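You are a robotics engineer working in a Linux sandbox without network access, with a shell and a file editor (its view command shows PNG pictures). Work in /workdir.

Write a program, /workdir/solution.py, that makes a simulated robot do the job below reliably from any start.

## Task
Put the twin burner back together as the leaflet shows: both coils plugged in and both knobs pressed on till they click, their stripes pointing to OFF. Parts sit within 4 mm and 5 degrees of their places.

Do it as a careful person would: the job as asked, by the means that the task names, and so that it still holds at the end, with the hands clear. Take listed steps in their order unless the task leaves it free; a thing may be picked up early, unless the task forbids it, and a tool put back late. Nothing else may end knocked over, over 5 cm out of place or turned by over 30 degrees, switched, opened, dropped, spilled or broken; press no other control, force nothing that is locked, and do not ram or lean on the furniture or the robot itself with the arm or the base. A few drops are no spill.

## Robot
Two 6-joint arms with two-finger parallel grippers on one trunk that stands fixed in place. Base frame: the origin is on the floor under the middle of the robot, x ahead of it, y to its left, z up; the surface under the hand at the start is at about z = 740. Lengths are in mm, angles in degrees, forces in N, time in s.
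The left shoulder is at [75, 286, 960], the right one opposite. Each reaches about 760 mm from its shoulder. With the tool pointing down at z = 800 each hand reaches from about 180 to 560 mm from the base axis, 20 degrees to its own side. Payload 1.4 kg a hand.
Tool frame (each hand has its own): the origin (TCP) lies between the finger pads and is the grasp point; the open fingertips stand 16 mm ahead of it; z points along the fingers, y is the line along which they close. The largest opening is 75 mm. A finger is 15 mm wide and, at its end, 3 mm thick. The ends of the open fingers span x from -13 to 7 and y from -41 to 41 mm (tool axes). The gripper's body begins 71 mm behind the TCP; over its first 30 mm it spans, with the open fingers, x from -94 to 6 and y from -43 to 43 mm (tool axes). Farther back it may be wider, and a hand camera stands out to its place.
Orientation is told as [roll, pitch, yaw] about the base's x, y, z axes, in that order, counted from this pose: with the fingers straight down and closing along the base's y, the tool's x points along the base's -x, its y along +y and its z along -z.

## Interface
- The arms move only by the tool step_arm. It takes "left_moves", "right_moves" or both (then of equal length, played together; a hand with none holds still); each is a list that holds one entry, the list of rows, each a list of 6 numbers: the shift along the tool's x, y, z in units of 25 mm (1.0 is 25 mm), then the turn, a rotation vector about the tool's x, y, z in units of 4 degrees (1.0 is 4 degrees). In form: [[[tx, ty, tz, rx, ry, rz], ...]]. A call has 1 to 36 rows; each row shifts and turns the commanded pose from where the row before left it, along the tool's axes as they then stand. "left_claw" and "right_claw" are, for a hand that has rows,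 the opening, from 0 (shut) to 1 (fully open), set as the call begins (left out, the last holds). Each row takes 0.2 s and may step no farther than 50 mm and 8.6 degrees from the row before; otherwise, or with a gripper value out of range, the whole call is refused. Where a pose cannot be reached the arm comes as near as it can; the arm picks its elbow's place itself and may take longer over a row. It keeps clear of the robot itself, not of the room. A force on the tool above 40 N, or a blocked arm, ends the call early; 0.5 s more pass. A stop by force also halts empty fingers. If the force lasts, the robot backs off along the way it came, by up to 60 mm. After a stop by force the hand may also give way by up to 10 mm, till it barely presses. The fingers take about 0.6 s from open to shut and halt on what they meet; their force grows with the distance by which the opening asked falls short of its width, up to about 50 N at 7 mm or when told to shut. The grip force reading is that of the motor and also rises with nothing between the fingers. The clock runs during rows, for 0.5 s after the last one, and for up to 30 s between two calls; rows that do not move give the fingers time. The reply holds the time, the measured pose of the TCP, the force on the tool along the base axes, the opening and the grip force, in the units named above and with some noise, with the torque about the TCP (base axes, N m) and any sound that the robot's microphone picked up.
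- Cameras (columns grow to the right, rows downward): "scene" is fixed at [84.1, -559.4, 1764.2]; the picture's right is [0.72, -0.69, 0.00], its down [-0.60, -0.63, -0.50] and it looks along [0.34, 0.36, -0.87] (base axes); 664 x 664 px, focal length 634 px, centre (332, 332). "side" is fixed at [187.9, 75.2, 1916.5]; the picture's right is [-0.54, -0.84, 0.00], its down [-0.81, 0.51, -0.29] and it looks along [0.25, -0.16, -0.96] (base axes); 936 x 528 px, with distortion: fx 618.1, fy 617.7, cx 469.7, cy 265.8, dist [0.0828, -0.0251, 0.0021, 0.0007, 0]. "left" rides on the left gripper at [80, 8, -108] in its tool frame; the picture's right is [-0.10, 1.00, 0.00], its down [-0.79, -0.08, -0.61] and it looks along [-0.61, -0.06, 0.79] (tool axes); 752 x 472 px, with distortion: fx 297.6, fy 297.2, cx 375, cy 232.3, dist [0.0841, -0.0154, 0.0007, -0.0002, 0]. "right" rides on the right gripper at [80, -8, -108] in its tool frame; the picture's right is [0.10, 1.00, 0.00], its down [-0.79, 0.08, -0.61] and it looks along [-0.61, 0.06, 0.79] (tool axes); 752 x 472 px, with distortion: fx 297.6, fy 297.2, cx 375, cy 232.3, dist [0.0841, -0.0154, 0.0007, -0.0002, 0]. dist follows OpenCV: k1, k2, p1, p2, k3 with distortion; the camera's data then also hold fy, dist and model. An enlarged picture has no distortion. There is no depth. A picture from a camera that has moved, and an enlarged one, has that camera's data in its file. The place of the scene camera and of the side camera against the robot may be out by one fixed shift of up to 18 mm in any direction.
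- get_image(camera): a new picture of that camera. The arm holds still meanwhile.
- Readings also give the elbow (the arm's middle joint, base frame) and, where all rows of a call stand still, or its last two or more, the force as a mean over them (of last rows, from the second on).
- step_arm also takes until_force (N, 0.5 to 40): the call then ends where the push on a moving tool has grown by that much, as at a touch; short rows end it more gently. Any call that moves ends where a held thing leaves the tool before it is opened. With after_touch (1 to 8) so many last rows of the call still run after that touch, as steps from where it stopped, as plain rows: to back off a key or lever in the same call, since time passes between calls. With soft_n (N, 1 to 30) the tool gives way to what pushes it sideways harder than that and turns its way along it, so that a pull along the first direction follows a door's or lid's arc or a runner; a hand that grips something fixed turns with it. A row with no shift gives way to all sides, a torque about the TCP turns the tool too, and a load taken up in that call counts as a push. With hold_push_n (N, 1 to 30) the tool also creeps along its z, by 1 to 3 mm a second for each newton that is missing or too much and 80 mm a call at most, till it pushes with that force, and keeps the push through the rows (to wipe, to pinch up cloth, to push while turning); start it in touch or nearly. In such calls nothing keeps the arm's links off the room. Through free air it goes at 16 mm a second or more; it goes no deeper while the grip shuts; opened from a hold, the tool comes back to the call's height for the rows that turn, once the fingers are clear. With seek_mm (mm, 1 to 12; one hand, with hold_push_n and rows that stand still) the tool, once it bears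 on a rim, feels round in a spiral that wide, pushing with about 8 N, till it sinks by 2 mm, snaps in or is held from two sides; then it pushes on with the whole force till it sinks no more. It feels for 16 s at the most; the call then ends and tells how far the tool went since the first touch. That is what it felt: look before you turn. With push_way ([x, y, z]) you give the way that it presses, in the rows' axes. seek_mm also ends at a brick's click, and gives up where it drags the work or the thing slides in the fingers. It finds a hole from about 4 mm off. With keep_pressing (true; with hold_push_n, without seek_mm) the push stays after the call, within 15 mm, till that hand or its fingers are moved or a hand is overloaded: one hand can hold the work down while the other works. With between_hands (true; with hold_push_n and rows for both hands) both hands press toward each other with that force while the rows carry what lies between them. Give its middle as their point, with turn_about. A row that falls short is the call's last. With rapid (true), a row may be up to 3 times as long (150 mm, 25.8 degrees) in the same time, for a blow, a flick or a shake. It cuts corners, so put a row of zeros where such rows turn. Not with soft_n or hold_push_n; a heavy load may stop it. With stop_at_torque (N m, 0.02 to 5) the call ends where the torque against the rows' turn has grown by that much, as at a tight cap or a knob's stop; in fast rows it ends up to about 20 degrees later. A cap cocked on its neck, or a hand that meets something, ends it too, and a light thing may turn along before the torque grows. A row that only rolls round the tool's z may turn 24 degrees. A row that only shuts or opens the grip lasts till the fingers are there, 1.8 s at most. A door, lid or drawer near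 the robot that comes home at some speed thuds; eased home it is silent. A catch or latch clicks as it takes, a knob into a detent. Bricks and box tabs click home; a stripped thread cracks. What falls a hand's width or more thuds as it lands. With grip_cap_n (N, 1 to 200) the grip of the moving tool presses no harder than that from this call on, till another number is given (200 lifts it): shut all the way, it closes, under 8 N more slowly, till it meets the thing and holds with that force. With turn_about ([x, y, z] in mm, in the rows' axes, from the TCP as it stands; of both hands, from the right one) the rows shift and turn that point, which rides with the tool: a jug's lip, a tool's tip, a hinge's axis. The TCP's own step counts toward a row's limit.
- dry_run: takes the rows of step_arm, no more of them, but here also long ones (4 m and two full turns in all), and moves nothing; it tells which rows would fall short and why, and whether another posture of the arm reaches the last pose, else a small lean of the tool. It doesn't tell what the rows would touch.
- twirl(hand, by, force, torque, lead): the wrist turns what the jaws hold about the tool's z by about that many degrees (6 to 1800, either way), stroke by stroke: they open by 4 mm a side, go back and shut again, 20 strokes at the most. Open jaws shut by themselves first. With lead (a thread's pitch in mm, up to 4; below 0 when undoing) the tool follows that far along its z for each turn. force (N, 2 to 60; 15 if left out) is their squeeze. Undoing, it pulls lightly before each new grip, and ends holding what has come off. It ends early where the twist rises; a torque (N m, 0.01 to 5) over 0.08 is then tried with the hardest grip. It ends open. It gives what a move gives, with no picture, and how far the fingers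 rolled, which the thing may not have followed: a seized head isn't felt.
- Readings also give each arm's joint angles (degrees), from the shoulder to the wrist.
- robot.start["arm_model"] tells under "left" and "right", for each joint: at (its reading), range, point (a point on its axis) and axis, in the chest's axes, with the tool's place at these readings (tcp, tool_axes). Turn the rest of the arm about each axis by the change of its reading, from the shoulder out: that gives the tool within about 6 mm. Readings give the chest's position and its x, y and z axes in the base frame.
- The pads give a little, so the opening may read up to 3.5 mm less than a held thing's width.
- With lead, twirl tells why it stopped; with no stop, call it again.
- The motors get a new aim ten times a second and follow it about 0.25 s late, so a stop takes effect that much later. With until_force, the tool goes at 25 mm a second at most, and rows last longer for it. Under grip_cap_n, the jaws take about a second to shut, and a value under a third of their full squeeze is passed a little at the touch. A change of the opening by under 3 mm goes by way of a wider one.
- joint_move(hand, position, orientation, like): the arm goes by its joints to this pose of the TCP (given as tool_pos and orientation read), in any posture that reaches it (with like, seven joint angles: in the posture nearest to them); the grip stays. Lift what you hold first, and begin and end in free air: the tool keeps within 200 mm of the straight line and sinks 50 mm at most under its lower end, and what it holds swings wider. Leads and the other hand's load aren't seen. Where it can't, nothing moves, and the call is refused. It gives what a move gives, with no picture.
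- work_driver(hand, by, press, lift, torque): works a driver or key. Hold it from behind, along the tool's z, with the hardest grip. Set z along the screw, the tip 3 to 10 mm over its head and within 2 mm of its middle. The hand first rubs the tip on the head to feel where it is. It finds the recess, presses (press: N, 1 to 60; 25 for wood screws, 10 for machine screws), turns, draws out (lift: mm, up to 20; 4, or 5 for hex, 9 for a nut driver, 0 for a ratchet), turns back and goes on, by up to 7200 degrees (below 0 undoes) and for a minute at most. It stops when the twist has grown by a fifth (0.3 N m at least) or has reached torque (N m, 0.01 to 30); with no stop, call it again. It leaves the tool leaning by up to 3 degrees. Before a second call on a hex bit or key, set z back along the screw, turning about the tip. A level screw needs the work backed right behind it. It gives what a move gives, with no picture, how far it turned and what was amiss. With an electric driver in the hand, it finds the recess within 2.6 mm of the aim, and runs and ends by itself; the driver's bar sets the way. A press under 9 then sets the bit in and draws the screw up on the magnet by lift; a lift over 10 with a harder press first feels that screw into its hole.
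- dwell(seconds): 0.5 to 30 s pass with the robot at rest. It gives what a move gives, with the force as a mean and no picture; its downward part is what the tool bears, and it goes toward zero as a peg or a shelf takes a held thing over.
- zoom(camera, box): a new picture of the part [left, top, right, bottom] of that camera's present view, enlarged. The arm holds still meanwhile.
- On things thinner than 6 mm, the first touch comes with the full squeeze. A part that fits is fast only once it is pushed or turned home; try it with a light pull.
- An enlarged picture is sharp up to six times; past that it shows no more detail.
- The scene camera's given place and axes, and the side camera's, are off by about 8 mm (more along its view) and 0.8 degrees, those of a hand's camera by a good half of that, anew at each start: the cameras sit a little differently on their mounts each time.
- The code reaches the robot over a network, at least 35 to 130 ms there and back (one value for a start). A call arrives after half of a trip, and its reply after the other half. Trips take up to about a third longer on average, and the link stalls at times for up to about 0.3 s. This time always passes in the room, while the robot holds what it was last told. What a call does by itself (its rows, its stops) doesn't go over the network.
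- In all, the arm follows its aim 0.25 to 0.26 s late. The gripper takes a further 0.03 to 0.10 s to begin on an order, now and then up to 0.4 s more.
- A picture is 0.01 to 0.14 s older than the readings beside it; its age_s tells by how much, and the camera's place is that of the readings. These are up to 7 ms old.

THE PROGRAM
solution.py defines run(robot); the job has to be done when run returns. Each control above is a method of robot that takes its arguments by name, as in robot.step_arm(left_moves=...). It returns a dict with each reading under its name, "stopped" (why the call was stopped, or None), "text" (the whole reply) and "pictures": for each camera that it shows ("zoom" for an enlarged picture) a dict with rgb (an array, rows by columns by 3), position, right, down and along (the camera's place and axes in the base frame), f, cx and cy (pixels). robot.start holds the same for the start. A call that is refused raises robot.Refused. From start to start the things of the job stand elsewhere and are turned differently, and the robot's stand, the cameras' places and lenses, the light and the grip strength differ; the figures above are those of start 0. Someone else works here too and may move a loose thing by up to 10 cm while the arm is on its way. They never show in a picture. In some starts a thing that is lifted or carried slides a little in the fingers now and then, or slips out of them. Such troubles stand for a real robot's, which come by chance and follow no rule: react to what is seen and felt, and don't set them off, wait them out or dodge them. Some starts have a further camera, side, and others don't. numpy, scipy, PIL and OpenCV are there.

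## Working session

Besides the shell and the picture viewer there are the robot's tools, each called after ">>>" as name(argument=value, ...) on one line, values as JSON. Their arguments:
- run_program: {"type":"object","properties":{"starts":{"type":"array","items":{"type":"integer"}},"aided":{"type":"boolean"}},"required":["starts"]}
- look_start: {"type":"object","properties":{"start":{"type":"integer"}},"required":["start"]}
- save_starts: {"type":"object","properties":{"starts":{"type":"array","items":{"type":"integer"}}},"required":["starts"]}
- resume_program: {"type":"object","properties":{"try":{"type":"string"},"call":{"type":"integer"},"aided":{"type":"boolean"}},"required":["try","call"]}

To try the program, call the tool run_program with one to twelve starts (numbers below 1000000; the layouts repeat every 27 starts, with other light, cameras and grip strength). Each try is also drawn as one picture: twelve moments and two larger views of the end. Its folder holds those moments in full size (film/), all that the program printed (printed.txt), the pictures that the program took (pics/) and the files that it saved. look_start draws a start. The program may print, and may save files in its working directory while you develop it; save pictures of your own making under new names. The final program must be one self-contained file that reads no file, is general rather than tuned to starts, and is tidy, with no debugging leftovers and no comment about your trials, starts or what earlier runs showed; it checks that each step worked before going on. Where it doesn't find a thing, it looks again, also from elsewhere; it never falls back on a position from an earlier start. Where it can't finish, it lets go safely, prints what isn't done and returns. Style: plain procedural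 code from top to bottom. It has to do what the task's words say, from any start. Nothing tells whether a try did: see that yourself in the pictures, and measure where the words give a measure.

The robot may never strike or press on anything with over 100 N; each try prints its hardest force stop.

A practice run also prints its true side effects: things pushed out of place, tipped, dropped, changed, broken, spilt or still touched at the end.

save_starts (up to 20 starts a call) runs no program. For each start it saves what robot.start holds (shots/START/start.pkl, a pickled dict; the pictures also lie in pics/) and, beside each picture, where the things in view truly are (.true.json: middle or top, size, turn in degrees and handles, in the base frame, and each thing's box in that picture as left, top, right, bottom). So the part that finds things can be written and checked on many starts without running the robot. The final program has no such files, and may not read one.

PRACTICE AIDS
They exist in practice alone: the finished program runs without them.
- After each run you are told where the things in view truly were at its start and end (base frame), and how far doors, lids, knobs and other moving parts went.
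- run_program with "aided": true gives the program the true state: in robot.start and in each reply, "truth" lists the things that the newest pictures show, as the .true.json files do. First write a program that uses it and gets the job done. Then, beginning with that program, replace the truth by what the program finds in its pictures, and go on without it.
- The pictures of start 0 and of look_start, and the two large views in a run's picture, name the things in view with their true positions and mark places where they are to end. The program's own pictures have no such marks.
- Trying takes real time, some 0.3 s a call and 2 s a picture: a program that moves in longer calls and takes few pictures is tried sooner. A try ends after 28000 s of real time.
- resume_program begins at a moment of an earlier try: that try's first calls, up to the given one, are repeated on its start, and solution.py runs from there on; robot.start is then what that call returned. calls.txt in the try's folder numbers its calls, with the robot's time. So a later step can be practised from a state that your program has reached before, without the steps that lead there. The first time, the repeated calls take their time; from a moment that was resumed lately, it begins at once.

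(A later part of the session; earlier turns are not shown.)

>>> run_program(starts=[0,1,9,5,19,16], aided=true)

```text
start 0: the program ran to its end; ended at 632 s after 420 calls; force stops 0; side effects: none; picture: runs/017_start0/film.png
truly, at the start (base frame, mm): twin burner base middle [357.0, -40.0, 775.0], turned -90.0 degrees; drip bowl middle [255.0, 327.0, 759.0], turned 157.0 degrees; trim ring middle [550.0, 320.0, 752.0], turned -114.0 degrees; drip bowl middle [266.0, -470.0, 759.0], turned -107.0 degrees; trim ring middle [577.0, -479.0, 750.0], turned 78.0 degrees; heating coil middle [596.0, 87.0, 755.0], turned -90.0 degrees; heat knob middle [556.0, -43.0, 759.0], turned -2.0 degrees; heating coil middle [596.0, -167.0, 755.0], turned -90.0 degrees; heat knob middle [645.0, -40.0, 759.0], turned -55.0 degrees; green cutting board middle [420.0, -405.0, 744.0], turned -89.0 degrees; red cutting board middle [420.0, 313.0, 744.0], turned -90.0 degrees; grater crank middle [506.0, -645.0, 752.0], turned 162.0 degrees; yellow cutting board middle [600.0, -40.0, 744.0], turned -90.0 degrees
truly, at the end (base frame, mm): twin burner base middle [357.0, -40.0, 775.0], turned -90.0 degrees; drip bowl middle [356.0, 60.0, 789.0], turned 128.0 degrees; trim ring middle [356.0, 60.0, 802.0], turned -160.0 degrees; drip bowl middle [356.0, -139.0, 789.0], turned -47.0 degrees; trim ring middle [355.0, -140.0, 802.0], turned 178.0 degrees; heating coil middle [372.0, 60.0, 814.0], turned -90.0 degrees; heat knob middle [268.0, -9.0, 810.0], turned -90.0 degrees; heating coil middle [372.0, -140.0, 814.0], turned -90.0 degrees; heat knob middle [268.0, -71.0, 810.0], turned -89.0 degrees; green cutting board middle [420.0, -405.0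, 744.0], turned -89.0 degrees; red cutting board middle [420.0, 313.0, 744.0], turned -90.0 degrees; grater crank middle [506.0, -645.0, 752.0], turned 162.0 degrees; grater housing middle [620.0, -660.0, 816.0], turned -90.0 degrees
knob the knob is not where it was seen 263
The burner is together.

start 1: the program ran to its end; ended at 731 s after 461 calls; force stops 0; side effects: none; picture: runs/017_start1/film.png
truly, at the start (base frame, mm): twin burner base middle [364.0, -96.0, 775.0], turned -92.0 degrees; drip bowl middle [337.0, 263.0, 759.0], turned -13.0 degrees; trim ring middle [567.0, 333.0, 752.0], turned 78.0 degrees; drip bowl middle [319.0, -479.0, 759.0], turned 59.0 degrees; trim ring middle [650.0, -504.0, 751.0], turned 8.0 degrees; heating coil middle [646.0, 37.0, 755.0], turned -90.0 degrees; heat knob middle [490.0, -432.0, 759.0], turned -58.0 degrees; heating coil middle [646.0, -217.0, 755.0], turned -90.0 degrees; heat knob middle [728.0, -72.0, 759.0], turned 110.0 degrees; green cutting board middle [478.0, -454.0, 744.0], turned -95.0 degrees; red cutting board middle [470.0, 273.0, 744.0], turned -88.0 degrees; yellow cutting board middle [650.0, -90.0, 744.0], turned -90.0 degrees
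truly, at the end (base frame, mm): twin burner base middle [364.0, -96.0, 775.0], turned -92.0 degrees; drip bowl middle [366.0, 4.0, 789.0], turned -15.0 degrees; trim ring middle [365.0, 4.0, 802.0], turned 86.0 degrees; drip bowl middle [361.0, -197.0, 789.0], turned 101.0 degrees; trim ring middle [360.0, -197.0, 802.0], turned -11.0 degrees; heating coil middle [382.0, 4.0, 814.0], turned -92.0 degrees; heat knob middle [274.0, -124.0, 810.0], turned -91.0 degrees; heating coil middle [376.0, -196.0, 814.0], turned -92.0 degrees; heat knob middle [276.0, -62.0, 810.0], turned -91.0 degrees; green cutting board middle [478.0, -454.0, 744.0], turned -95.0 degrees; red cutting board middle [470.0, 273.0, 744.0], turned -88.0 degrees; grater crank middle [556.0, -695.0, 752.0], turned 162.0 degrees
knob the fingers missed the knob 306
knob the fingers missed the knob 328
The burner is together.

start 9: the program ran to its end; ended at 596 s after 404 calls; force stops 0; side effects: none; picture: runs/017_start9/film.png
truly, at the start (base frame, mm): twin burner base middle [357.0, 10.0, 775.0], turned -90.0 degrees; drip bowl middle [300.0, 347.0, 759.0], turned -66.0 degrees; trim ring middle [543.0, 369.0, 752.0], turned -56.0 degrees; drip bowl middle [302.0, -396.0, 759.0], turned 68.0 degrees; trim ring middle [519.0, -429.0, 752.0], turned -175.0 degrees; heating coil middle [596.0, 137.0, 755.0], turned -90.0 degrees; heat knob middle [603.0, 22.0, 759.0], turned -153.0 degrees; heating coil middle [596.0, -117.0, 755.0], turned -90.0 degrees; heat knob middle [688.0, 7.0, 759.0], turned -93.0 degrees; red cutting board middle [427.0, 356.0, 744.0], turned -91.0 degrees; green cutting board middle [412.0, -351.0, 744.0], turned -97.0 degrees;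 yellow cutting board middle [600.0, 10.0, 744.0], turned -90.0 degrees
truly, at the end (base frame, mm): twin burner base middle [357.0, 10.0, 775.0], turned -90.0 degrees; drip bowl middle [356.0, 111.0, 789.0], turned -97.0 degrees; trim ring middle [355.0, 112.0, 802.0], turned -37.0 degrees; drip bowl middle [356.0, -91.0, 789.0], turned 111.0 degrees; trim ring middle [356.0, -92.0, 802.0], turned -166.0 degrees; heating coil middle [372.0, 110.0, 814.0], turned -90.0 degrees; heat knob middle [268.0, 41.0, 810.0], turned -89.0 degrees; heating coil middle [372.0, -90.0, 814.0], turned -90.0 degrees; heat knob middle [268.0, -21.0, 810.0], turned -90.0 degrees; green cutting board middle [413.0, -351.0, 744.0], turned -97.0 degrees; red cutting board middle [427.0, 356.0, 744.0], turned -91.0 degrees; grater crank middle [506.0, -595.0, 752.0], turned 162.0 degrees; grater housing middle [620.0, -610.0, 816.0], turned -90.0 degrees
The burner is together.

start 5: the program ran to its end; ended at 691 s after 461 calls; force stops 0; side effects: none; picture: runs/017_start5/film.png
truly, at the start (base frame, mm): twin burner base middle [357.0, 60.0, 775.0], turned -90.0 degrees; drip bowl middle [282.0, 432.0, 759.0], turned 51.0 degrees; trim ring middle [602.0, 383.0, 752.0], turned -180.0 degrees; drip bowl middle [293.0, -271.0, 759.0], turned -122.0 degrees; trim ring middle [556.0, -360.0, 751.0], turned 142.0 degrees; heating coil middle [596.0, 187.0, 755.0], turned -90.0 degrees; heat knob middle [560.0, 69.0, 759.0], turned 66.0 degrees; heating coil middle [596.0, -67.0, 755.0], turned -90.0 degrees; heat knob middle [667.0, 74.0, 759.0], turned 13.0 degrees; red cutting board middle [423.0, 387.0, 744.0], turned -90.0 degrees; green cutting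 board middle [428.0, -275.0, 744.0], turned -92.0 degrees; yellow cutting board middle [600.0, 60.0, 744.0], turned -90.0 degrees
truly, at the end (base frame, mm): twin burner base middle [357.0, 60.0, 775.0], turned -90.0 degrees; drip bowl middle [356.0, 159.0, 789.0], turned 3.0 degrees; trim ring middle [356.0, 159.0, 802.0], turned 93.0 degrees; drip bowl middle [356.0, -41.0, 789.0], turned -113.0 degrees; trim ring middle [357.0, -41.0, 802.0], turned 127.0 degrees; heating coil middle [372.0, 160.0, 814.0], turned -90.0 degrees; heat knob middle [268.0, 91.0, 810.0], turned -89.0 degrees; heating coil middle [372.0, -40.0, 814.0], turned -90.0 degrees; heat knob middle [268.0, 29.0, 810.0], turned -91.0 degrees; red cutting board middle [423.0, 387.0, 744.0], turned -90.0 degrees; green cutting board middle [428.0, -275.0, 744.0], turned -92.0 degrees; grater crank middle [506.0, -545.0, 752.0], turned 162.0 degrees; grater housing middle [620.0, -560.0, 816.0], turned -90.0 degrees
ring the burner is not where it was seen 147
knob the knob is not where it was seen 347
The burner is together.

start 19: the program ran to its end; ended at 590 s after 390 calls; force stops 0; side effects: none; picture: runs/017_start19/film.png
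truly, at the start (base frame, mm): twin burner base middle [357.0, -40.0, 775.0], turned -90.0 degrees; drip bowl middle [366.0, 384.0, 759.0], turned 178.0 degrees; trim ring middle [569.0, 315.0, 752.0], turned 83.0 degrees; drip bowl middle [318.0, -425.0, 759.0], turned 162.0 degrees; trim ring middle [566.0, -399.0, 752.0], turned -23.0 degrees; heating coil middle [596.0, 87.0, 755.0], turned -90.0 degrees; heat knob middle [586.0, -62.0, 759.0], turned 69.0 degrees; heating coil middle [596.0, -167.0, 755.0], turned -90.0 degrees; heat knob middle [409.0, 196.0, 759.0], turned -18.0 degrees; red cutting board middle [430.0, 285.0, 744.0], turned -90.0 degrees; green cutting board middle [435.0, -374.0, 744.0], turned -88.0 degrees; yellow cutting board middle [600.0, -40.0, 744.0], turned -90.0 degrees
truly, at the end (base frame, mm): twin burner base middle [357.0, -40.0, 775.0], turned -90.0 degrees; drip bowl middle [356.0, 59.0, 789.0], turned 148.0 degrees; trim ring middle [357.0, 59.0, 802.0], turned 24.0 degrees; drip bowl middle [357.0, -141.0, 789.0], turned -156.0 degrees; trim ring middle [357.0, -141.0, 802.0], turned -39.0 degrees; heating coil middle [372.0, 60.0, 814.0], turned -90.0 degrees; heat knob middle [268.0, -71.0, 810.0], turned -91.0 degrees; heating coil middle [372.0, -140.0, 814.0], turned -90.0 degrees; heat knob middle [268.0, -9.0, 810.0], turned -90.0 degrees; green cutting board middle [436.0, -374.0, 744.0], turned -88.0 degrees; red cutting board middle [430.0, 285.0, 744.0], turned -90.0 degrees; grater crank middle [506.0, -645.0, 752.0], turned 162.0 degrees; grater housing middle [620.0, -660.0, 816.0], turned -90.0 degrees
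The burner is together.

start 16: the program ran to its end; ended at 597 s after 402 calls; force stops 0; side effects: none; picture: runs/017_start16/film.png
truly, at the start (base frame, mm): twin burner base middle [357.0, 60.0, 775.0], turned -90.0 degrees; drip bowl middle [312.0, 356.0, 759.0], turned 1.0 degrees; trim ring middle [583.0, 431.0, 752.0], turned 103.0 degrees; drip bowl middle [266.0, -275.0, 759.0], turned 81.0 degrees; trim ring middle [516.0, -374.0, 752.0], turned -161.0 degrees; heating coil middle [596.0, 187.0, 755.0], turned -90.0 degrees; heat knob middle [668.0, 46.0, 759.0], turned 151.0 degrees; heating coil middle [596.0, -67.0, 755.0], turned -90.0 degrees; heat knob middle [404.0, -202.0, 759.0], turned -179.0 degrees; green cutting board middle [402.0, -293.0, 744.0], turned -89.0 degrees; red cutting board middle [430.0, 385.0, 744.0], turned -90.0 degrees; yellow cutting board middle [600.0, 60.0, 744.0], turned -90.0 degrees
truly, at the end (base frame, mm): twin burner base middle [357.0, 60.0, 775.0], turned -90.0 degrees; drip bowl middle [357.0, 160.0, 789.0], turned -30.0 degrees; trim ring middle [356.0, 160.0, 802.0], turned 10.0 degrees; drip bowl middle [356.0, -41.0, 789.0], turned 82.0 degrees; trim ring middle [356.0, -40.0, 802.0], turned -147.0 degrees; heating coil middle [372.0, 160.0, 814.0], turned -90.0 degrees; heat knob middle [268.0, 91.0, 810.0], turned -91.0 degrees; heating coil middle [372.0, -40.0, 814.0], turned -90.0 degrees; heat knob middle [268.0, 29.0, 810.0], turned -91.0 degrees; red cutting board middle [430.0, 385.0, 744.0], turned -90.0 degrees; green cutting board middle [402.0, -293.0, 744.0], turned -89.0 degrees; grater crank middle [506.0, -545.0, 752.0], turned 162.0 degrees; grater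 housing middle [620.0, -560.0, 816.0], turned -90.0 degrees
The burner is together.
```

```bash
cd /workdir/dev; ./py tl.py 017_start1 286 375 | grep -E "MSG|fit (measure|<gen)|play glide|\{'.*cap" | grep -v "MSG push" | cut -c1-150 | head -75
```

```text
287 436 play glide r [ 346.8 -199.7  861.8] err [-3.7 -0.9 -0.6 -0.3  0.6  0.2]
290 MSG inspect coil -1 0.5 [-2.7 -0.9  0.2 -0.4 -1.3 -0.2]
294     fit measure 0.98 91 [724.  -72.2 743.5] yaw -159.0 tilt 0.7 d [ 6.8 -2.9 -5.8  0.7  0.   6. ]
294     fit measure 0.98 91 [724.  -72.2 743.4] yaw -158.9 tilt 0.7 d [ 7.2 -3.2 -5.1  0.7  0.1 -8.9]
294     fit measure 0.73 69 [723.8 -72.1 743.5] yaw 20.7 tilt 1.1 d [ 6.6 -3.2 -5.6  1.   0.5  5.7]
297 MSG spot skirt 12 [ 317.  -481.7  748. ] [ 317.  -481.7  748. ]
299 461 play glide r [688.1 -85.3 800.3] err [-0.9 -0.9 -2.8  0.   0.3 -0. ]
300     fit measure 0.80 84 [725.8 -80.9 741.6] yaw -160.2 tilt 1.1 d [-1.2 -0.6  0.6 -1.4  0.8 -1.2]
301 464 play glide r [698.1 -89.8 766.9] err [-3.2 -1.  -3.5 -0.2  0.7 -0.1]
302     fit measure 0.75 82 [726.3 -80.3 741.6] yaw -160.1 tilt 1.9 d [ 0.4  0.5  0.  -0.4  0.8  0.2]
303 466 play glide r [702.7 -88.2 759.1] err [ 4.5  1.2  5.   0.4 -1.   0. ]
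304 468 play glide r [703.9 -89.3 761. ] err [ 5.8  0.1  8.3  0.4 -1.4 -0.1]
305     fit measure 0.66 74 [728.3 -79.8 742.6] yaw -161.0 tilt 4.0 d [ 2.   0.5  1.  -0.8  1.9 -0.9]
305 MSG pick off skirt [-15.7  -7.    3.    1.1  -3.3   0.8] q [18.8 82.  30.9 17.2 91.1  0.3]
306     {'grip_cap_n': 7, 'right_claw': 0.0} w 0.2 F [10.82, 4.33, -3.35]  []
306 MSG FAIL knob the fingers missed the knob
310 480 play glide r [693.4 -94.2 794.9] err [ 2.2 -1.  -0.4 -0.1 -0.3 -0.2]
311 481 play glide r [688.8 -96.4 860.3] err [ 3.   0.3  6.8  0.3 -0.9 -0. ]
315     fit measure 0.97 90 [733.1 -77.  743.1] yaw -172.3 tilt 1.4 d [ 7.4 -3.6 -5.9  0.7  1.2 -7.3]
315     fit measure 0.96 89 [733.  -77.  743.3] yaw -172.4 tilt 1.5 d [ 7.3 -3.2 -6.   0.9  1.3  7.5]
315     fit measure 0.76 72 [733.4 -77.2 742.9] yaw 7.7 tilt 1.4 d [ 7.5 -4.  -6.1  0.8  1.1  7.6]
318 MSG spot pinch 8 [ 317.  -481.7  748. ] [ 317.  -481.7  748. ]
320 506 play glide r [702.2 -91.2 806.7] err [ 0.  -0.9 -5.6 -0.1 -0.1 -0.1]
321     fit measure 0.85 85 [735.3 -83.5 740.4] yaw -172.7 tilt 2.2 d [-1.1 -0.9  0.5 -1.9  0.7 -0.3]
322 509 play glide r [708.8 -93.7 776.1] err [-2.5 -0.1 -2.8 -0.3  0.8  0.2]
323     fit measure 0.79 81 [735.8 -83.3 741.7] yaw -172.5 tilt 2.4 d [0.5 0.2 1.3 0.1 0.3 0.2]
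324 511 play glide r [710.5 -93.6 769.8] err [ 1.5  0.8  3.6  0.3 -0.2  0. ]
327     fit measure 0.66 69 [737.6 -81.5 743.4] yaw -172.9 tilt 3.7 d [ 1.7  1.7  1.7 -0.8  1.  -0.4]
327 MSG pick off pinch [-17.3  -7.5  -2.9   1.4  -0.8   0.5] q [16.  81.5 32.1 15.2 80.2 -7.3]
328     {'grip_cap_n': 7, 'right_claw': 0.0} w 0.0 F [3.44, 1.57, -3.33]  []
328 MSG FAIL knob the fingers missed the knob
332 524 play glide r [698.4 -98.3 799.5] err [ 2.1  0.6 -0.9  0.1 -0.4  0. ]
333 526 play glide r [695.6 -99.6 856.2] err [ 2.9  0.5  2.7  0.3 -0.8  0. ]
337     fit measure 0.99 95 [738.5 -75.4 742.7] yaw -178.9 tilt 1.3 d [ 8.  -3.6 -6.6  0.6  1.2  1.1]
337     fit measure 0.77 72 [738.7 -75.5 742.5] yaw 1.0 tilt 1.2 d [ 8.1 -3.9 -6.8  0.5  1.1  1. ]
337     fit measure 0.99 95 [739.  -75.6 742.3] yaw -178.6 tilt 1.0 d [  8.4  -4.5  -6.5   0.5   0.9 -13.6]
338     fit measure 1.00 94 [ 483.4 -433.7  742.6] yaw 33.0 tilt 0.8 d [  2.  -13.4  -6.9   0.7   0.3   3. ]
338     fit measure 1.00 94 [ 483.3 -432.3  743.3] yaw 34.3 tilt 1.1 d [  1.5 -11.8  -7.    1.1   0.3 -10.7]
338     fit measure 0.79 74 [ 483.4 -433.8  742.6] yaw -147.1 tilt 0.8 d [  2.  -13.6  -7.    0.8   0.3   2.9]
341 546 play glide r [ 478.3 -434.7  811.4] err [-3.1  0.7 -2.2 -0.1  0.9  0. ]
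342     fit measure 0.92 80 [ 487.5 -434.   747.2] yaw 32.5 tilt 0.9 d [-0.8 -0.8  1.5 -1.5  0.1 -0.5]
343 549 play glide r [ 483.2 -435.   788.2] err [-2.4  0.  -1.  -0.1  0.7 -0.1]
344     fit measure 0.85 68 [ 487.7 -434.2  746.8] yaw 32.8 tilt 1.0 d [ 0.2 -0.1 -0.4 -0.   0.2  0.3]
346 552 play glide r [ 484.9 -435.5  776. ] err [-1.  -0.4  3.2 -0.1  0.2  0.1]
350     fit measure 0.80 60 [ 487.9 -433.4  746.3] yaw 33.0 tilt 0.7 d [ 0.2  0.8 -0.5  0.3 -0.2  0.2]
350 MSG pick off knob [-0.9 -0.3  3.1 -0.1  0.4  0.4] q [-12.7  57.6  66.8  55.8  91.1 -46.2]
351     {'grip_cap_n': 200, 'right_claw': 0.0} w 11.0 F [0.8, -0.38, 7.04]  []
352 559 play glide r [ 484.2 -433.2  793.3] err [-1.3  0.7 -1.6  0.3  0.3  0.2]
353     fit measure 0.90 62 [ 487.6 -432.2  763.1] yaw 33.2 tilt 0.0 d [ 0.7 -0.5 -0.7  0.4 -0.7  0.1]
353 MSG hold knob 0.9 1.3 [-0.3 -0.8  0.6  0.1 -0.8 -0.1] w 10.9
354 561 play glide r [ 487.5 -433.4  862.9] err [ 3.3 -0.1 -0.4  0.1 -0.5 -0.1]
356     fit measure 0.82 84 [ 271.7 -127.6  860.4] yaw -2.9 tilt 0.9 d [ 0.1 -0.1  0.1 -0.9 -0.2 -1. ]
356 MSG hold knob 0.8 1.4 [-0.1 -0.1 -0.1  0.9 -0.3  1. ] w 10.9
357 567 play glide r [ 271.8 -125.2  875.9] err [ 1.4 -0.8  1.2  0.  -0.2 -0.3]
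360     fit measure 0.90 93 [ 272.7 -125.6  844.4] yaw -1.2 tilt 1.1 d [-0.4  0.1  0.7  0.6  0.5  0.6]
360 MSG hold knob 0.9 1.3 [ 0.4  0.1 -0.7 -0.6  0.6 -0.6] w 10.9
360 MSG off [-2.7 -0.  45.6  0.6  1.1  0.8] miss 2.8
361 572 play glide r [ 273.1 -124.   845.7] err [ 0.4  0.7  1.5  0.2 -0.1  0.1]
364     fit measure 0.93 95 [ 275.8 -125.8  815.1] yaw -1.5 tilt 0.3 d [ 0.1  0.1 -0.2  0.2  0.   0.1]
364 MSG hold knob 0.9 0.4 [-0.1  0.1  0.2 -0.2  0.  -0.1] w 10.9
364 MSG off [ 0.8 -0.7 16.1  0.2  0.1  0.4] miss 1.1
372 584 play glide r [ 271.3 -125.2  867.9] err [-0.3 -0.   1.4 -0.  -0.   0.1]
375 MSG inspect knob -1 0.9 [ 0.1 -0.2  1.2  0.   0.2  0.6]
```

```bash
cd /workdir/dev; ./py tl.py 017_start0 250 266 | grep -vE "\{" | cut -c1-130 | tail -22; echo; ./py tl.py 017_start5 338 348 | grep -vE "\{" | cut -c1-130 | tail -12; echo;  ./py tl.py 017_start5 143 148 | grep -vE "\{" | cut -c1-130 | tail -9
```

```text
252   view 91 r f298
252     fit track_base 0.76 150 [349.2 -37.7 798.1] yaw 0.5 tilt 0.3 d [-3.8  0.9 -0.6  0.1  0.1  0.5]
253   view 92 r f639
253     fit find_laid 0.87 329 [ 349.5 -138.1  807.5] yaw 0.5 tilt 0.6 d [ 0.3  0.4  1.   0.3 -0.  -0. ]
253 MSG inspect coil -1 0.9 [-0.7  0.4  1.   0.3 -0.  -0. ]
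253 STATE n6 [349.2  -37.67 798.13] 0.5378581546281649
254 380 play swing r [ 288.9 -400.9  958.7] err [-1.1 -0.9 -1.3 -0.1  0.4 -0.1]
255 384 play swing l [488.1  47.2 946.3] err [ 1.1 -2.1 -1.  -0.4 -0.2  0.3]
256   view 93 l f298
257   view 94 l f1506
257     fit measure 0.95 86 [546.2 -38.3 744.8] yaw 88.0 tilt 1.1 d [ 2.7 -2.9 -5.2  0.7  0.8 -2. ]
257     fit measure 0.70 63 [546.3 -38.4 744.5] yaw -92.1 tilt 1.1 d [ 3.  -2.9 -5.3  0.5  1.  -2.1]
257     fit measure 0.95 86 [546.2 -38.3 744.8] yaw 87.9 tilt 1.0 d [ 2.9 -2.8 -4.9  0.8  0.7 12.9]
258 394 play swing l [289.6 399.9 959.9] err [-0.4 -0.1 -0.1  0.1  0.3 -0.2]
259 396 play swing r [ 402.9 -464.9  930.4] err [-1.6 -0.7 -2.3  0.1  0.4 -0.2]
260   view 95 r f298
260 MSG spot skirt 0 [ 416.8 -477.4  748. ] [ 416.8 -462.4  748. ]
261 400 play swing r [536.5 -41.8 852.8] err [-0.9  1.5 -0.7  0.3 -0.1  0.3]
262 402 play glide r [541.3 -42.8 804.2] err [-0.2 -1.6 -3.  -0.  -0.1 -0.2]
263   view 96 r f1006
263     fit measure 0.12 11 [541.9 -23.2 752.4] yaw 83.7 tilt 4.4 d [-0.8  0.5  0.1  3.7 -0.2 -4.2]
263 MSG FAIL knob the knob is not where it was seen

341 510 play glide l [462.2 395.4 800.6] err [ 1.   0.2 -2.4 -0.   0.1 -0.1]
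342 511 play glide l [464.3 395.9 851.8] err [ 2.2  0.5 -1.7  0.2 -0.9 -0. ]
343 516 play swing l [461.  388.1 885.5] err [-0.1 -0.6  2.5  0.1  0.1 -0.1]
344   view 114 l f1445
344     fit measure 0.82 69 [457.6 393.9 747. ] yaw -66.7 tilt 0.6 d [ 0.6  0.  -0.7  0.2  0.6 -6.7]
344     fit measure 0.82 69 [457.6 393.9 747. ] yaw -66.8 tilt 0.6 d [-0.1 -0.1 -1.2  0.2  0.6  8.2]
344     fit measure 0.60 50 [458.  394.  746.3] yaw 120.6 tilt 4.2 d [ 0.7 -0.  -1.6  2.5 -3.4  0.5]
345 520 play swing l [453.4 396.5 851.4] err [-3.4  0.5 -2.1 -0.   1.1  0.4]
346 522 play glide l [453.1 395.1 817.8] err [-3.7 -1.  -0.2 -0.3  0.5 -0.2]
347   view 115 l f1141
347     fit measure 0.54 48 [463.6 390.2 747.6] yaw -66.7 tilt 1.9 d [ 0.6 -1.6 -2.2  1.4 -1.5 -0.1]
347 MSG FAIL knob the knob is not where it was seen

145 240 play swing r [330.6  19.9 854.4] err [-2.   0.8 -2.6 -0.2  0.6  0.6]
146 241 play glide r [331.5  16.6 840.5] err [-1.1 -2.4 -3.7 -0.3  0.3 -0.3]
147   view 53 r f298
147     fit measure 0.84 71 [350.3 -57.1 826.8] yaw -18.2 tilt 0.7 d [-0.   0.1  0.1 -0.2 -0.  -0. ]
147 MSG hold ring 0.8 0.2 [ 0.   0.1 -0.1  0.2  0.   0. ] w 16.3
147     fit track_base 0.33 41 [358.2  45.4 798.1] yaw -2.8 tilt 0.1 d [ 0.3 -0.9  0.2  0.1 -0.2  0.2]
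147     fit track_base 0.62 76 [362.1  44.9 798.1] yaw -2.7 tilt 0.1 d [ 0.3  0.6  0.2  0.2 -0.2  0.3]
147 MSG base not seen 0.3 41
147 MSG FAIL ring the burner is not where it was seen
```

```bash
cd /workdir/dev; wc -l p[0-9]_*.py d0_log.py; cat p1_core.py
```

```text
  370 p1_core.py
  416 p2_see.py
  109 p3_cal.py
  122 p4_find.py
  250 p5_hand.py
  348 p6_job.py
   54 d0_log.py
 1669 total
"""Puts the twin burner together: drip bowls, trim rings, coils, knobs.

Things are found and measured by fitting their edges in the hand cameras' pictures.
Poses are 4 x 4 matrices in the robot's base frame, in mm.
"""
import itertools

import cv2
import numpy as np

TABLE, BOARD, DECK = 740.0, 748.0, 797.5
HANDS = ('left', 'right')


class Failure(Exception):
    """A step did not work."""


# ---------------------------------------------------------------- geometry

def unit(v):
    v = np.asarray(v, float)
    return v / (np.linalg.norm(v, axis=-1, keepdims=True) + 1e-12)


def frame(R=np.eye(3), p=(0, 0, 0)):
    T = np.eye(4)
    T[:3, :3], T[:3, 3] = R, p
    return T


def inverse(T):
    return frame(T[:3, :3].T, -T[:3, :3].T @ T[:3, 3])


def apply(T, P):
    return np.asarray(P, float) @ T[:3, :3].T + T[:3, 3]


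def turn(v):
    return cv2.Rodrigues(np.array(v, float))[0]


def turn_vector(R):
    v = np.array([R[2, 1] - R[1, 2], R[0, 2] - R[2, 0], R[1, 0] - R[0, 1]]) / 2
    sin, cos = np.linalg.norm(v), (np.trace(R) - 1) / 2
    return v * np.arctan2(sin, cos) / max(sin, 1e-12) if cos > -0.9 else cv2.Rodrigues(R)[0].ravel()


def squared_up(columns):
    u, _, vt = np.linalg.svd(np.array(columns, float).T)
    return u @ vt


def spin(yaw):
    return turn([0, 0, np.radians(yaw)])


def pointing(yaw, lean=0.0, roll=0.0):
    """Tool axes: fingers down, then leaning away from the hand's camera, which looks along yaw."""
    return spin(yaw) @ turn([0, -np.radians(lean), 0]) @ turn([np.radians(roll), 0, 0]) @ np.diag([-1.0, 1.0, -1.0])


def yaw_of(T):
    return np.degrees(np.arctan2(T[1, 0], T[0, 0]))


def tilt_of(T):
    return np.degrees(np.arccos(np.clip(T[2, 2], -1, 1)))


def wrap(angle):
    return (angle + 180) % 360 - 180


def shifted(T, by):
    return frame(T[:3, :3], T[:3, 3] + by)


def nudged(T, x, pivot):
    R = turn(np.radians(x[3:6]))
    return frame(R, pivot - R @ pivot + x[:3]) @ T


def gap(A, B):
    """Shift (mm) and turn (degrees) that lead from pose A to pose B."""
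    return np.r_[B[:3, 3] - A[:3, 3], np.degrees(turn_vector(B[:3, :3] @ A[:3, :3].T))]


def between(A, B, share):
    return nudged(A, gap(A, B) * share, A[:3, 3])


def least_squares(residuals, x, rounds=6):
    """Gauss-Newton steps in which residuals far over 2 count less."""
    for _ in range(rounds):
        r = residuals(x)
        J = np.stack([(residuals(x + 0.01 * d) - r) / 0.01 for d in np.eye(len(x))], 1)
        w = 1 / np.sqrt(1 + (r / 2) ** 2)
        x = x - np.linalg.solve(J.T @ (J * w[:, None]), J.T @ (w * r))
    return x


# ---------------------------------------------------------------- the arms

JOINTS = [0, 1, 3, 4, 5, 6]
SLACK = np.radians([0.4, 0.55, 0.5, 1.05, 0.95, 0.78])     # how far friction lets each unloaded joint trail its aim
STIFFNESS = np.array([80, 80, 80, 11, 11, 11.0])           # N m per radian
STRAIGHT = np.radians(18)                                  # the elbow's reading with the arm stretched out
LEAST_STEP = np.radians(0.3)                               # a joint that breaks loose goes at least so far
WEIGHT = dict(bowl=1.6, ring=1.0, coil=2.9, knob=0.1)


def read_pose(reply, hand):
    roll, pitch, yaw = reply[hand + '_orientation']
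    return frame(pointing(yaw, -pitch, roll), reply[hand + '_tool_pos'])


def camera_pose(picture):
    return frame(squared_up([picture['right'], picture['down'], picture['along']]), picture['position'])


def make_arm(robot, hand):
    model, picture = robot.start['arm_model'][hand], robot.start['pictures'][hand]
    chest = np.array(robot.start['chest position'], float)
    mount = inverse(read_pose(robot.start, hand)) @ camera_pose(picture)
    arm = dict(robot=robot, hand=hand, side=1 if hand == 'left' else -1,
               at=np.radians(model['at'])[JOINTS], range=np.radians(model['range'])[JOINTS],
               points=np.array(model['point'])[JOINTS] + chest, axes=unit(model['axis'])[JOINTS],
               tool=frame(squared_up(model['tool_axes']), model['tcp'] + chest),
               offset=np.zeros(6), sag=np.zeros(6),
               told_mount=mount, seen_mount=mount, mount=mount, lens=make_lens(picture), learnt=np.zeros((2, 6)),
               aim_known=True, load=None, snapped=False)
    arm['range'][2, 0] = STRAIGHT
    take_readings(arm, robot.start)
    arm['aim'] = arm['q']
    return arm


def make_arms(robot):
    arms = [make_arm(robot, hand) for hand in HANDS]
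    arms[0]['other'], arms[1]['other'] = arms[1], arms[0]
    return arms


def chain(arm, q):
    """The tool's pose and the joints' axes and points at these angles."""
    R, p, axes, points = np.eye(3), np.zeros(3), [], []
    for axis, point, angle in zip(arm['axes'], arm['points'], q - arm['at']):
        axes.append(R @ axis)
        points.append(R @ point + p)
        R = R @ turn(axis * angle)
        p = points[-1] - R @ point
    return frame(R, p) @ arm['tool'], np.array(axes), np.array(points)


def torques(axes, points, weight, place, borne_by=6):
    lever = (place - points) / 1000
    return weight * (lever[:, 0] * axes[:, 1] - lever[:, 1] * axes[:, 0]) * (np.arange(6) < borne_by)


def own_torques(T, axes, points):
    """What the arm's own weight puts on each joint."""
    return torques(axes, points, 13, points[2], 2) + torques(axes, points, 10, points[3], 3) + torques(axes, points, 10, apply(T, [-44, 0, -110]))


def true_chain(arm, q):
    """The same as the arm truly stands: each joint is off by a fixed angle and sags under its load."""
    return chain(arm, q + arm['offset'] + arm['sag'] * own_torques(*chain(arm, q)))


def leads(arm, q):
    """How far each joint's aim must lie from it to turn it down (first row) or up, against friction and the load."""
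    T, axes, points = chain(arm, q)
    load = torques(axes, points, WEIGHT[arm['load']], apply(T, arm['held'][:3, 3])) if arm['load'] else 0
    friction = SLACK + 0.15 * np.abs(own_torques(T, axes, points) + load) / STIFFNESS
    return np.array([-friction, friction]) - load / STIFFNESS + arm['learnt']


def tool_pose(arm, q=None):
    return true_chain(arm, arm['q'] if q is None else q)[0]


def jacobian(axes, points, at):
    return np.vstack([np.cross(axes, at - points).T, np.degrees(axes.T)])


def solve(arm, goal, q, kinematics=true_chain):
    """Joint readings near q that put the tool at the goal, or as near as it gets, and how far they miss it."""
    weight, low, high = np.array([1, 1, 1, 3, 3, 3.0]), np.minimum(arm['range'][:, 0], q), np.maximum(arm['range'][:, 1], q)
    for _ in range(25):
        T, axes, points = kinematics(arm, q)
        error = gap(T, goal) * weight
        if np.abs(error).max() < 0.01:
            break
        J = jacobian(axes, points, T[:3, 3]) * weight[:, None]
        step = np.linalg.solve(J.T @ J + 9 * np.eye(6), J.T @ error)
        J = J * ~((q <= low) & (step < 0) | (q >= high) & (step > 0))
        step = np.linalg.solve(J.T @ J + 9 * np.eye(6), J.T @ error)
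        q = np.clip(q + step * min(1, 0.5 / (np.abs(step).max() + 1e-9)), low, high)
    return q, np.abs(error).max()


def bearing(arm, p):
    d = np.asarray(p)[:2] - arm['points'][0, :2]
    return np.degrees(np.arctan2(d[1], d[0]))


def distance(arm, p):
    return np.linalg.norm(np.asarray(p)[:2] - arm['points'][0, :2])


def posture(arm, goal, margin=5.0):
    """Joint readings for a tool pose, or None if it lies out of easy reach."""
    home, q, wrist = arm['tool'], arm['at'].copy(), apply(goal, [-44, 0, -150])
    if np.hypot(distance(arm, wrist), wrist[2] - arm['points'][1, 2]) > 630:
        return None
    swing = wrap(bearing(arm, apply(goal, [-44, 0, -200])) - bearing(arm, apply(home, [-44, 0, -200])))
    twist = wrap(np.degrees(np.arctan2(-goal[0, 1], goal[1, 1]) - np.arctan2(-home[0, 1], home[1, 1])) - swing)
    q[[0, 5]] += np.radians([swing, twist]) * np.sign(arm['axes'][[0, 5], 2])
    q[5] = np.radians(wrap(np.degrees(q[5])))
    q, miss = solve(arm, goal, np.clip(q, *arm['range'].T))
    room = np.degrees(np.minimum(q - arm['range'][:, 0], arm['range'][:, 1] - q))
    return q if miss < 0.3 and room.min() > margin and room[2] > margin + 5 else None


def take_readings(arm, reply):
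    """Joint angles that agree with both the joints' readings and the finer reading of the tool's pose."""
    hand = arm['hand']
    q = np.radians(reply[hand + '_joint angles'])[JOINTS]
    T, axes, points = chain(arm, q)
    J = jacobian(axes, points, T[:3, 3])
    arm['q'] = q + np.linalg.solve(J.T @ J + 700 * np.eye(6), J.T @ gap(T, read_pose(reply, hand)))
    arm['width'], arm['reply'] = reply[hand + '_width'], reply
    arm['snapped'] |= any(sound in str(reply.get('heard')) for sound in ('snap', 'click'))


def rows_between(A, B):
    size = gap(A, B)
    count = int(max(np.linalg.norm(size[:3]) / 48, np.linalg.norm(size[3:]) / 8.3)) + 1
    poses = [between(A, B, k / count) for k in range(count + 1)]
    steps = [inverse(a) @ b for a, b in zip(poses, poses[1:])]
    return [np.r_[T[:3, 3] / 25, np.degrees(turn_vector(T[:3, :3])) / 4].tolist() for T in steps]


def send(arm, rows, opening=None, **options):
    if opening is not None:
        options[arm['hand'] + '_claw'] = float(np.clip(opening / 75, 0, 1))
    reply = arm['robot'].step_arm(**{arm['hand'] + '_moves': [rows]}, **options)
    for each in (arm, arm['other']):
        take_readings(each, reply)
        if 'commanded pose is now the measured' in reply['text']:
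            each['aim'], each['aim_known'] = each['q'], 'force' not in reply['stopped']
    if 'out of reach' in reply['text']:
        arm['aim'], arm['aim_known'], reply['stopped'] = arm['q'], False, 'out of reach'
    return reply


def aim_at(arm, aim, **options):
    rows, arm['aim'] = rows_between(chain(arm, arm['aim'])[0], chain(arm, aim)[0]), aim
    return send(arm, rows + [[0.0] * 6] * 2, **options)


def relax(arm):
    """Takes away whatever push the arm exerts."""
    return aim_at(arm, arm['q'] + leads(arm, arm['q']).mean(0))


def checked(reply):
    if reply['stopped']:
        raise Failure('a move was cut short: %s' % reply['stopped'])
    return reply


def reset_aim(arm):
    """In free air: makes the present pose the commanded one."""
    hand, reply = arm['hand'], arm['reply']
    arm['aim'], arm['aim_known'] = arm['q'], True
    take_readings(arm, arm['robot'].joint_move(hand=hand, position=reply[hand + '_tool_pos'], orientation=reply[hand + '_orientation'],
                                               like=reply[hand + '_joint angles']))


def play(arm, path, still=2, opening=None, free=True, **options):
    """Runs through a list of joint readings, aiming ahead of each joint by what friction holds it back."""
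    before = at = arm['q']
    rows, way = [], np.zeros(6, int)
    for q in path:
        moves = np.abs(q - at) > np.radians(0.08)
        way = np.where(moves, q > at, way)
        aim = np.where(moves, q + leads(arm, q)[way, range(6)], arm['aim'])
        aim = np.clip(aim, arm['range'][:, 0] + 0.005, arm['range'][:, 1] - 0.005)
        rows += rows_between(chain(arm, arm['aim'])[0], chain(arm, aim)[0])
        arm['aim'], at = aim, np.where(moves, q, at)
    rows += [[0.0] * 6] * still
    for k in range(0, len(rows), 36):
        reply = send(arm, rows[k:k + 36], opening if k == 0 else None, **options)
        if reply['stopped']:
            return reply
    if free:
        learn_lead(arm, before, at, way)
    return reply


def learn_lead(arm, before, wanted, way):
    trail, lead, learnt = arm['aim'] - arm['q'], leads(arm, arm['q']), arm['learnt']
    learnt += 0.7 * (trail - np.clip(trail, lead[0] - 2 * LEAST_STEP, lead[1] + 2 * LEAST_STEP))
    for j, surprise in enumerate(trail - leads(arm, arm['q'])[way, range(6)]):
        slow = LEAST_STEP * 0.9 < abs(wanted[j] - before[j]) < np.radians(8)
        if slow and (abs(arm['q'][j] - before[j]) > np.radians(0.1) or (surprise > 0) == way[j]):
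            learnt[:, j] += 0.2 * surprise
            learnt[way[j], j] += 0.35 * surprise
    np.clip(learnt, -np.radians(1.2), np.radians(1.2), out=learnt)


def eased(count):
    s = np.arange(1, count + 1) / count
    return (s + s * s * (3 - 2 * s) * 2) / 3


def glide(arm, goal, step=12.0, **options):
    """Moves the tool in a straight line."""
    start, q, path = tool_pose(arm), arm['q'], []
    size = gap(start, goal)
    for share in eased(int(max(np.linalg.norm(size[:3]) / step, np.linalg.norm(size[3:]) / 4)) + 1):
        q = solve(arm, between(start, goal, share), q)[0]
        path.append(q)
    return play(arm, path, **options)


def swing(arm, q_goal, floor=0.0, **options):
    """Moves by the joints, with the tool's height changing evenly and not under the floor."""
    q_start, path = arm['q'], []
    z_start, z_goal = tool_pose(arm)[2, 3], tool_pose(arm, q_goal)[2, 3]
    poses = [tool_pose(arm, q_start + (q_goal - q_start) * s) for s in np.linspace(0, 1, 7)]
    steps = np.array([gap(a, b) for a, b in zip(poses, poses[1:])])
    count = int(max(np.linalg.norm(steps[:, :3], axis=1).sum() / 33, np.linalg.norm(steps[:, 3:], axis=1).sum() / 6)) + 2
    for share in eased(count)[:-1]:
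        q = q_start + (q_goal - q_start) * share
        T = tool_pose(arm, q)
        T[2, 3] = max(z_start + (z_goal - z_start) * share, floor)
        path.append(solve(arm, T, q)[0])
    return play(arm, path + [q_goal], **options)


def miss_of(arm, goal, point, weight):
    return gap(tool_pose(arm) @ frame(p=point), goal @ frame(p=point)) * weight


def settle(arm, goal, point, weight, within, tries, free=True):
    """Brings a point of the tool to its goal by steps of the few joints that serve best."""
    for _ in range(tries):
        error = miss_of(arm, goal, point, weight)
        if np.linalg.norm(error) < within:
            break
        T, axes, points = true_chain(arm, arm['q'])
        J = jacobian(axes, points, apply(T, point)) * np.array(weight)[:, None]
        best, least = None, 0.9 * error @ error
        for used in map(np.array, itertools.product((0, 1), repeat=6)):
            step = np.linalg.solve((J * used).T @ (J * used) + 100 * np.eye(6), (J * used).T @ error)
            step = used * np.sign(step) * np.maximum(np.abs(step), LEAST_STEP)
            cost = np.sum((error - J @ step) ** 2) + np.sum((J * used * np.radians(0.1)) ** 2)
            if cost < least:
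                best, least = step, cost
        if best is None:
            break
        checked(play(arm, [arm['q'] + best], free=free))


def set_opening(arm, opening, rows=4, **options):
    return send(arm, [[0.0] * 6] * rows, opening, **options)
```

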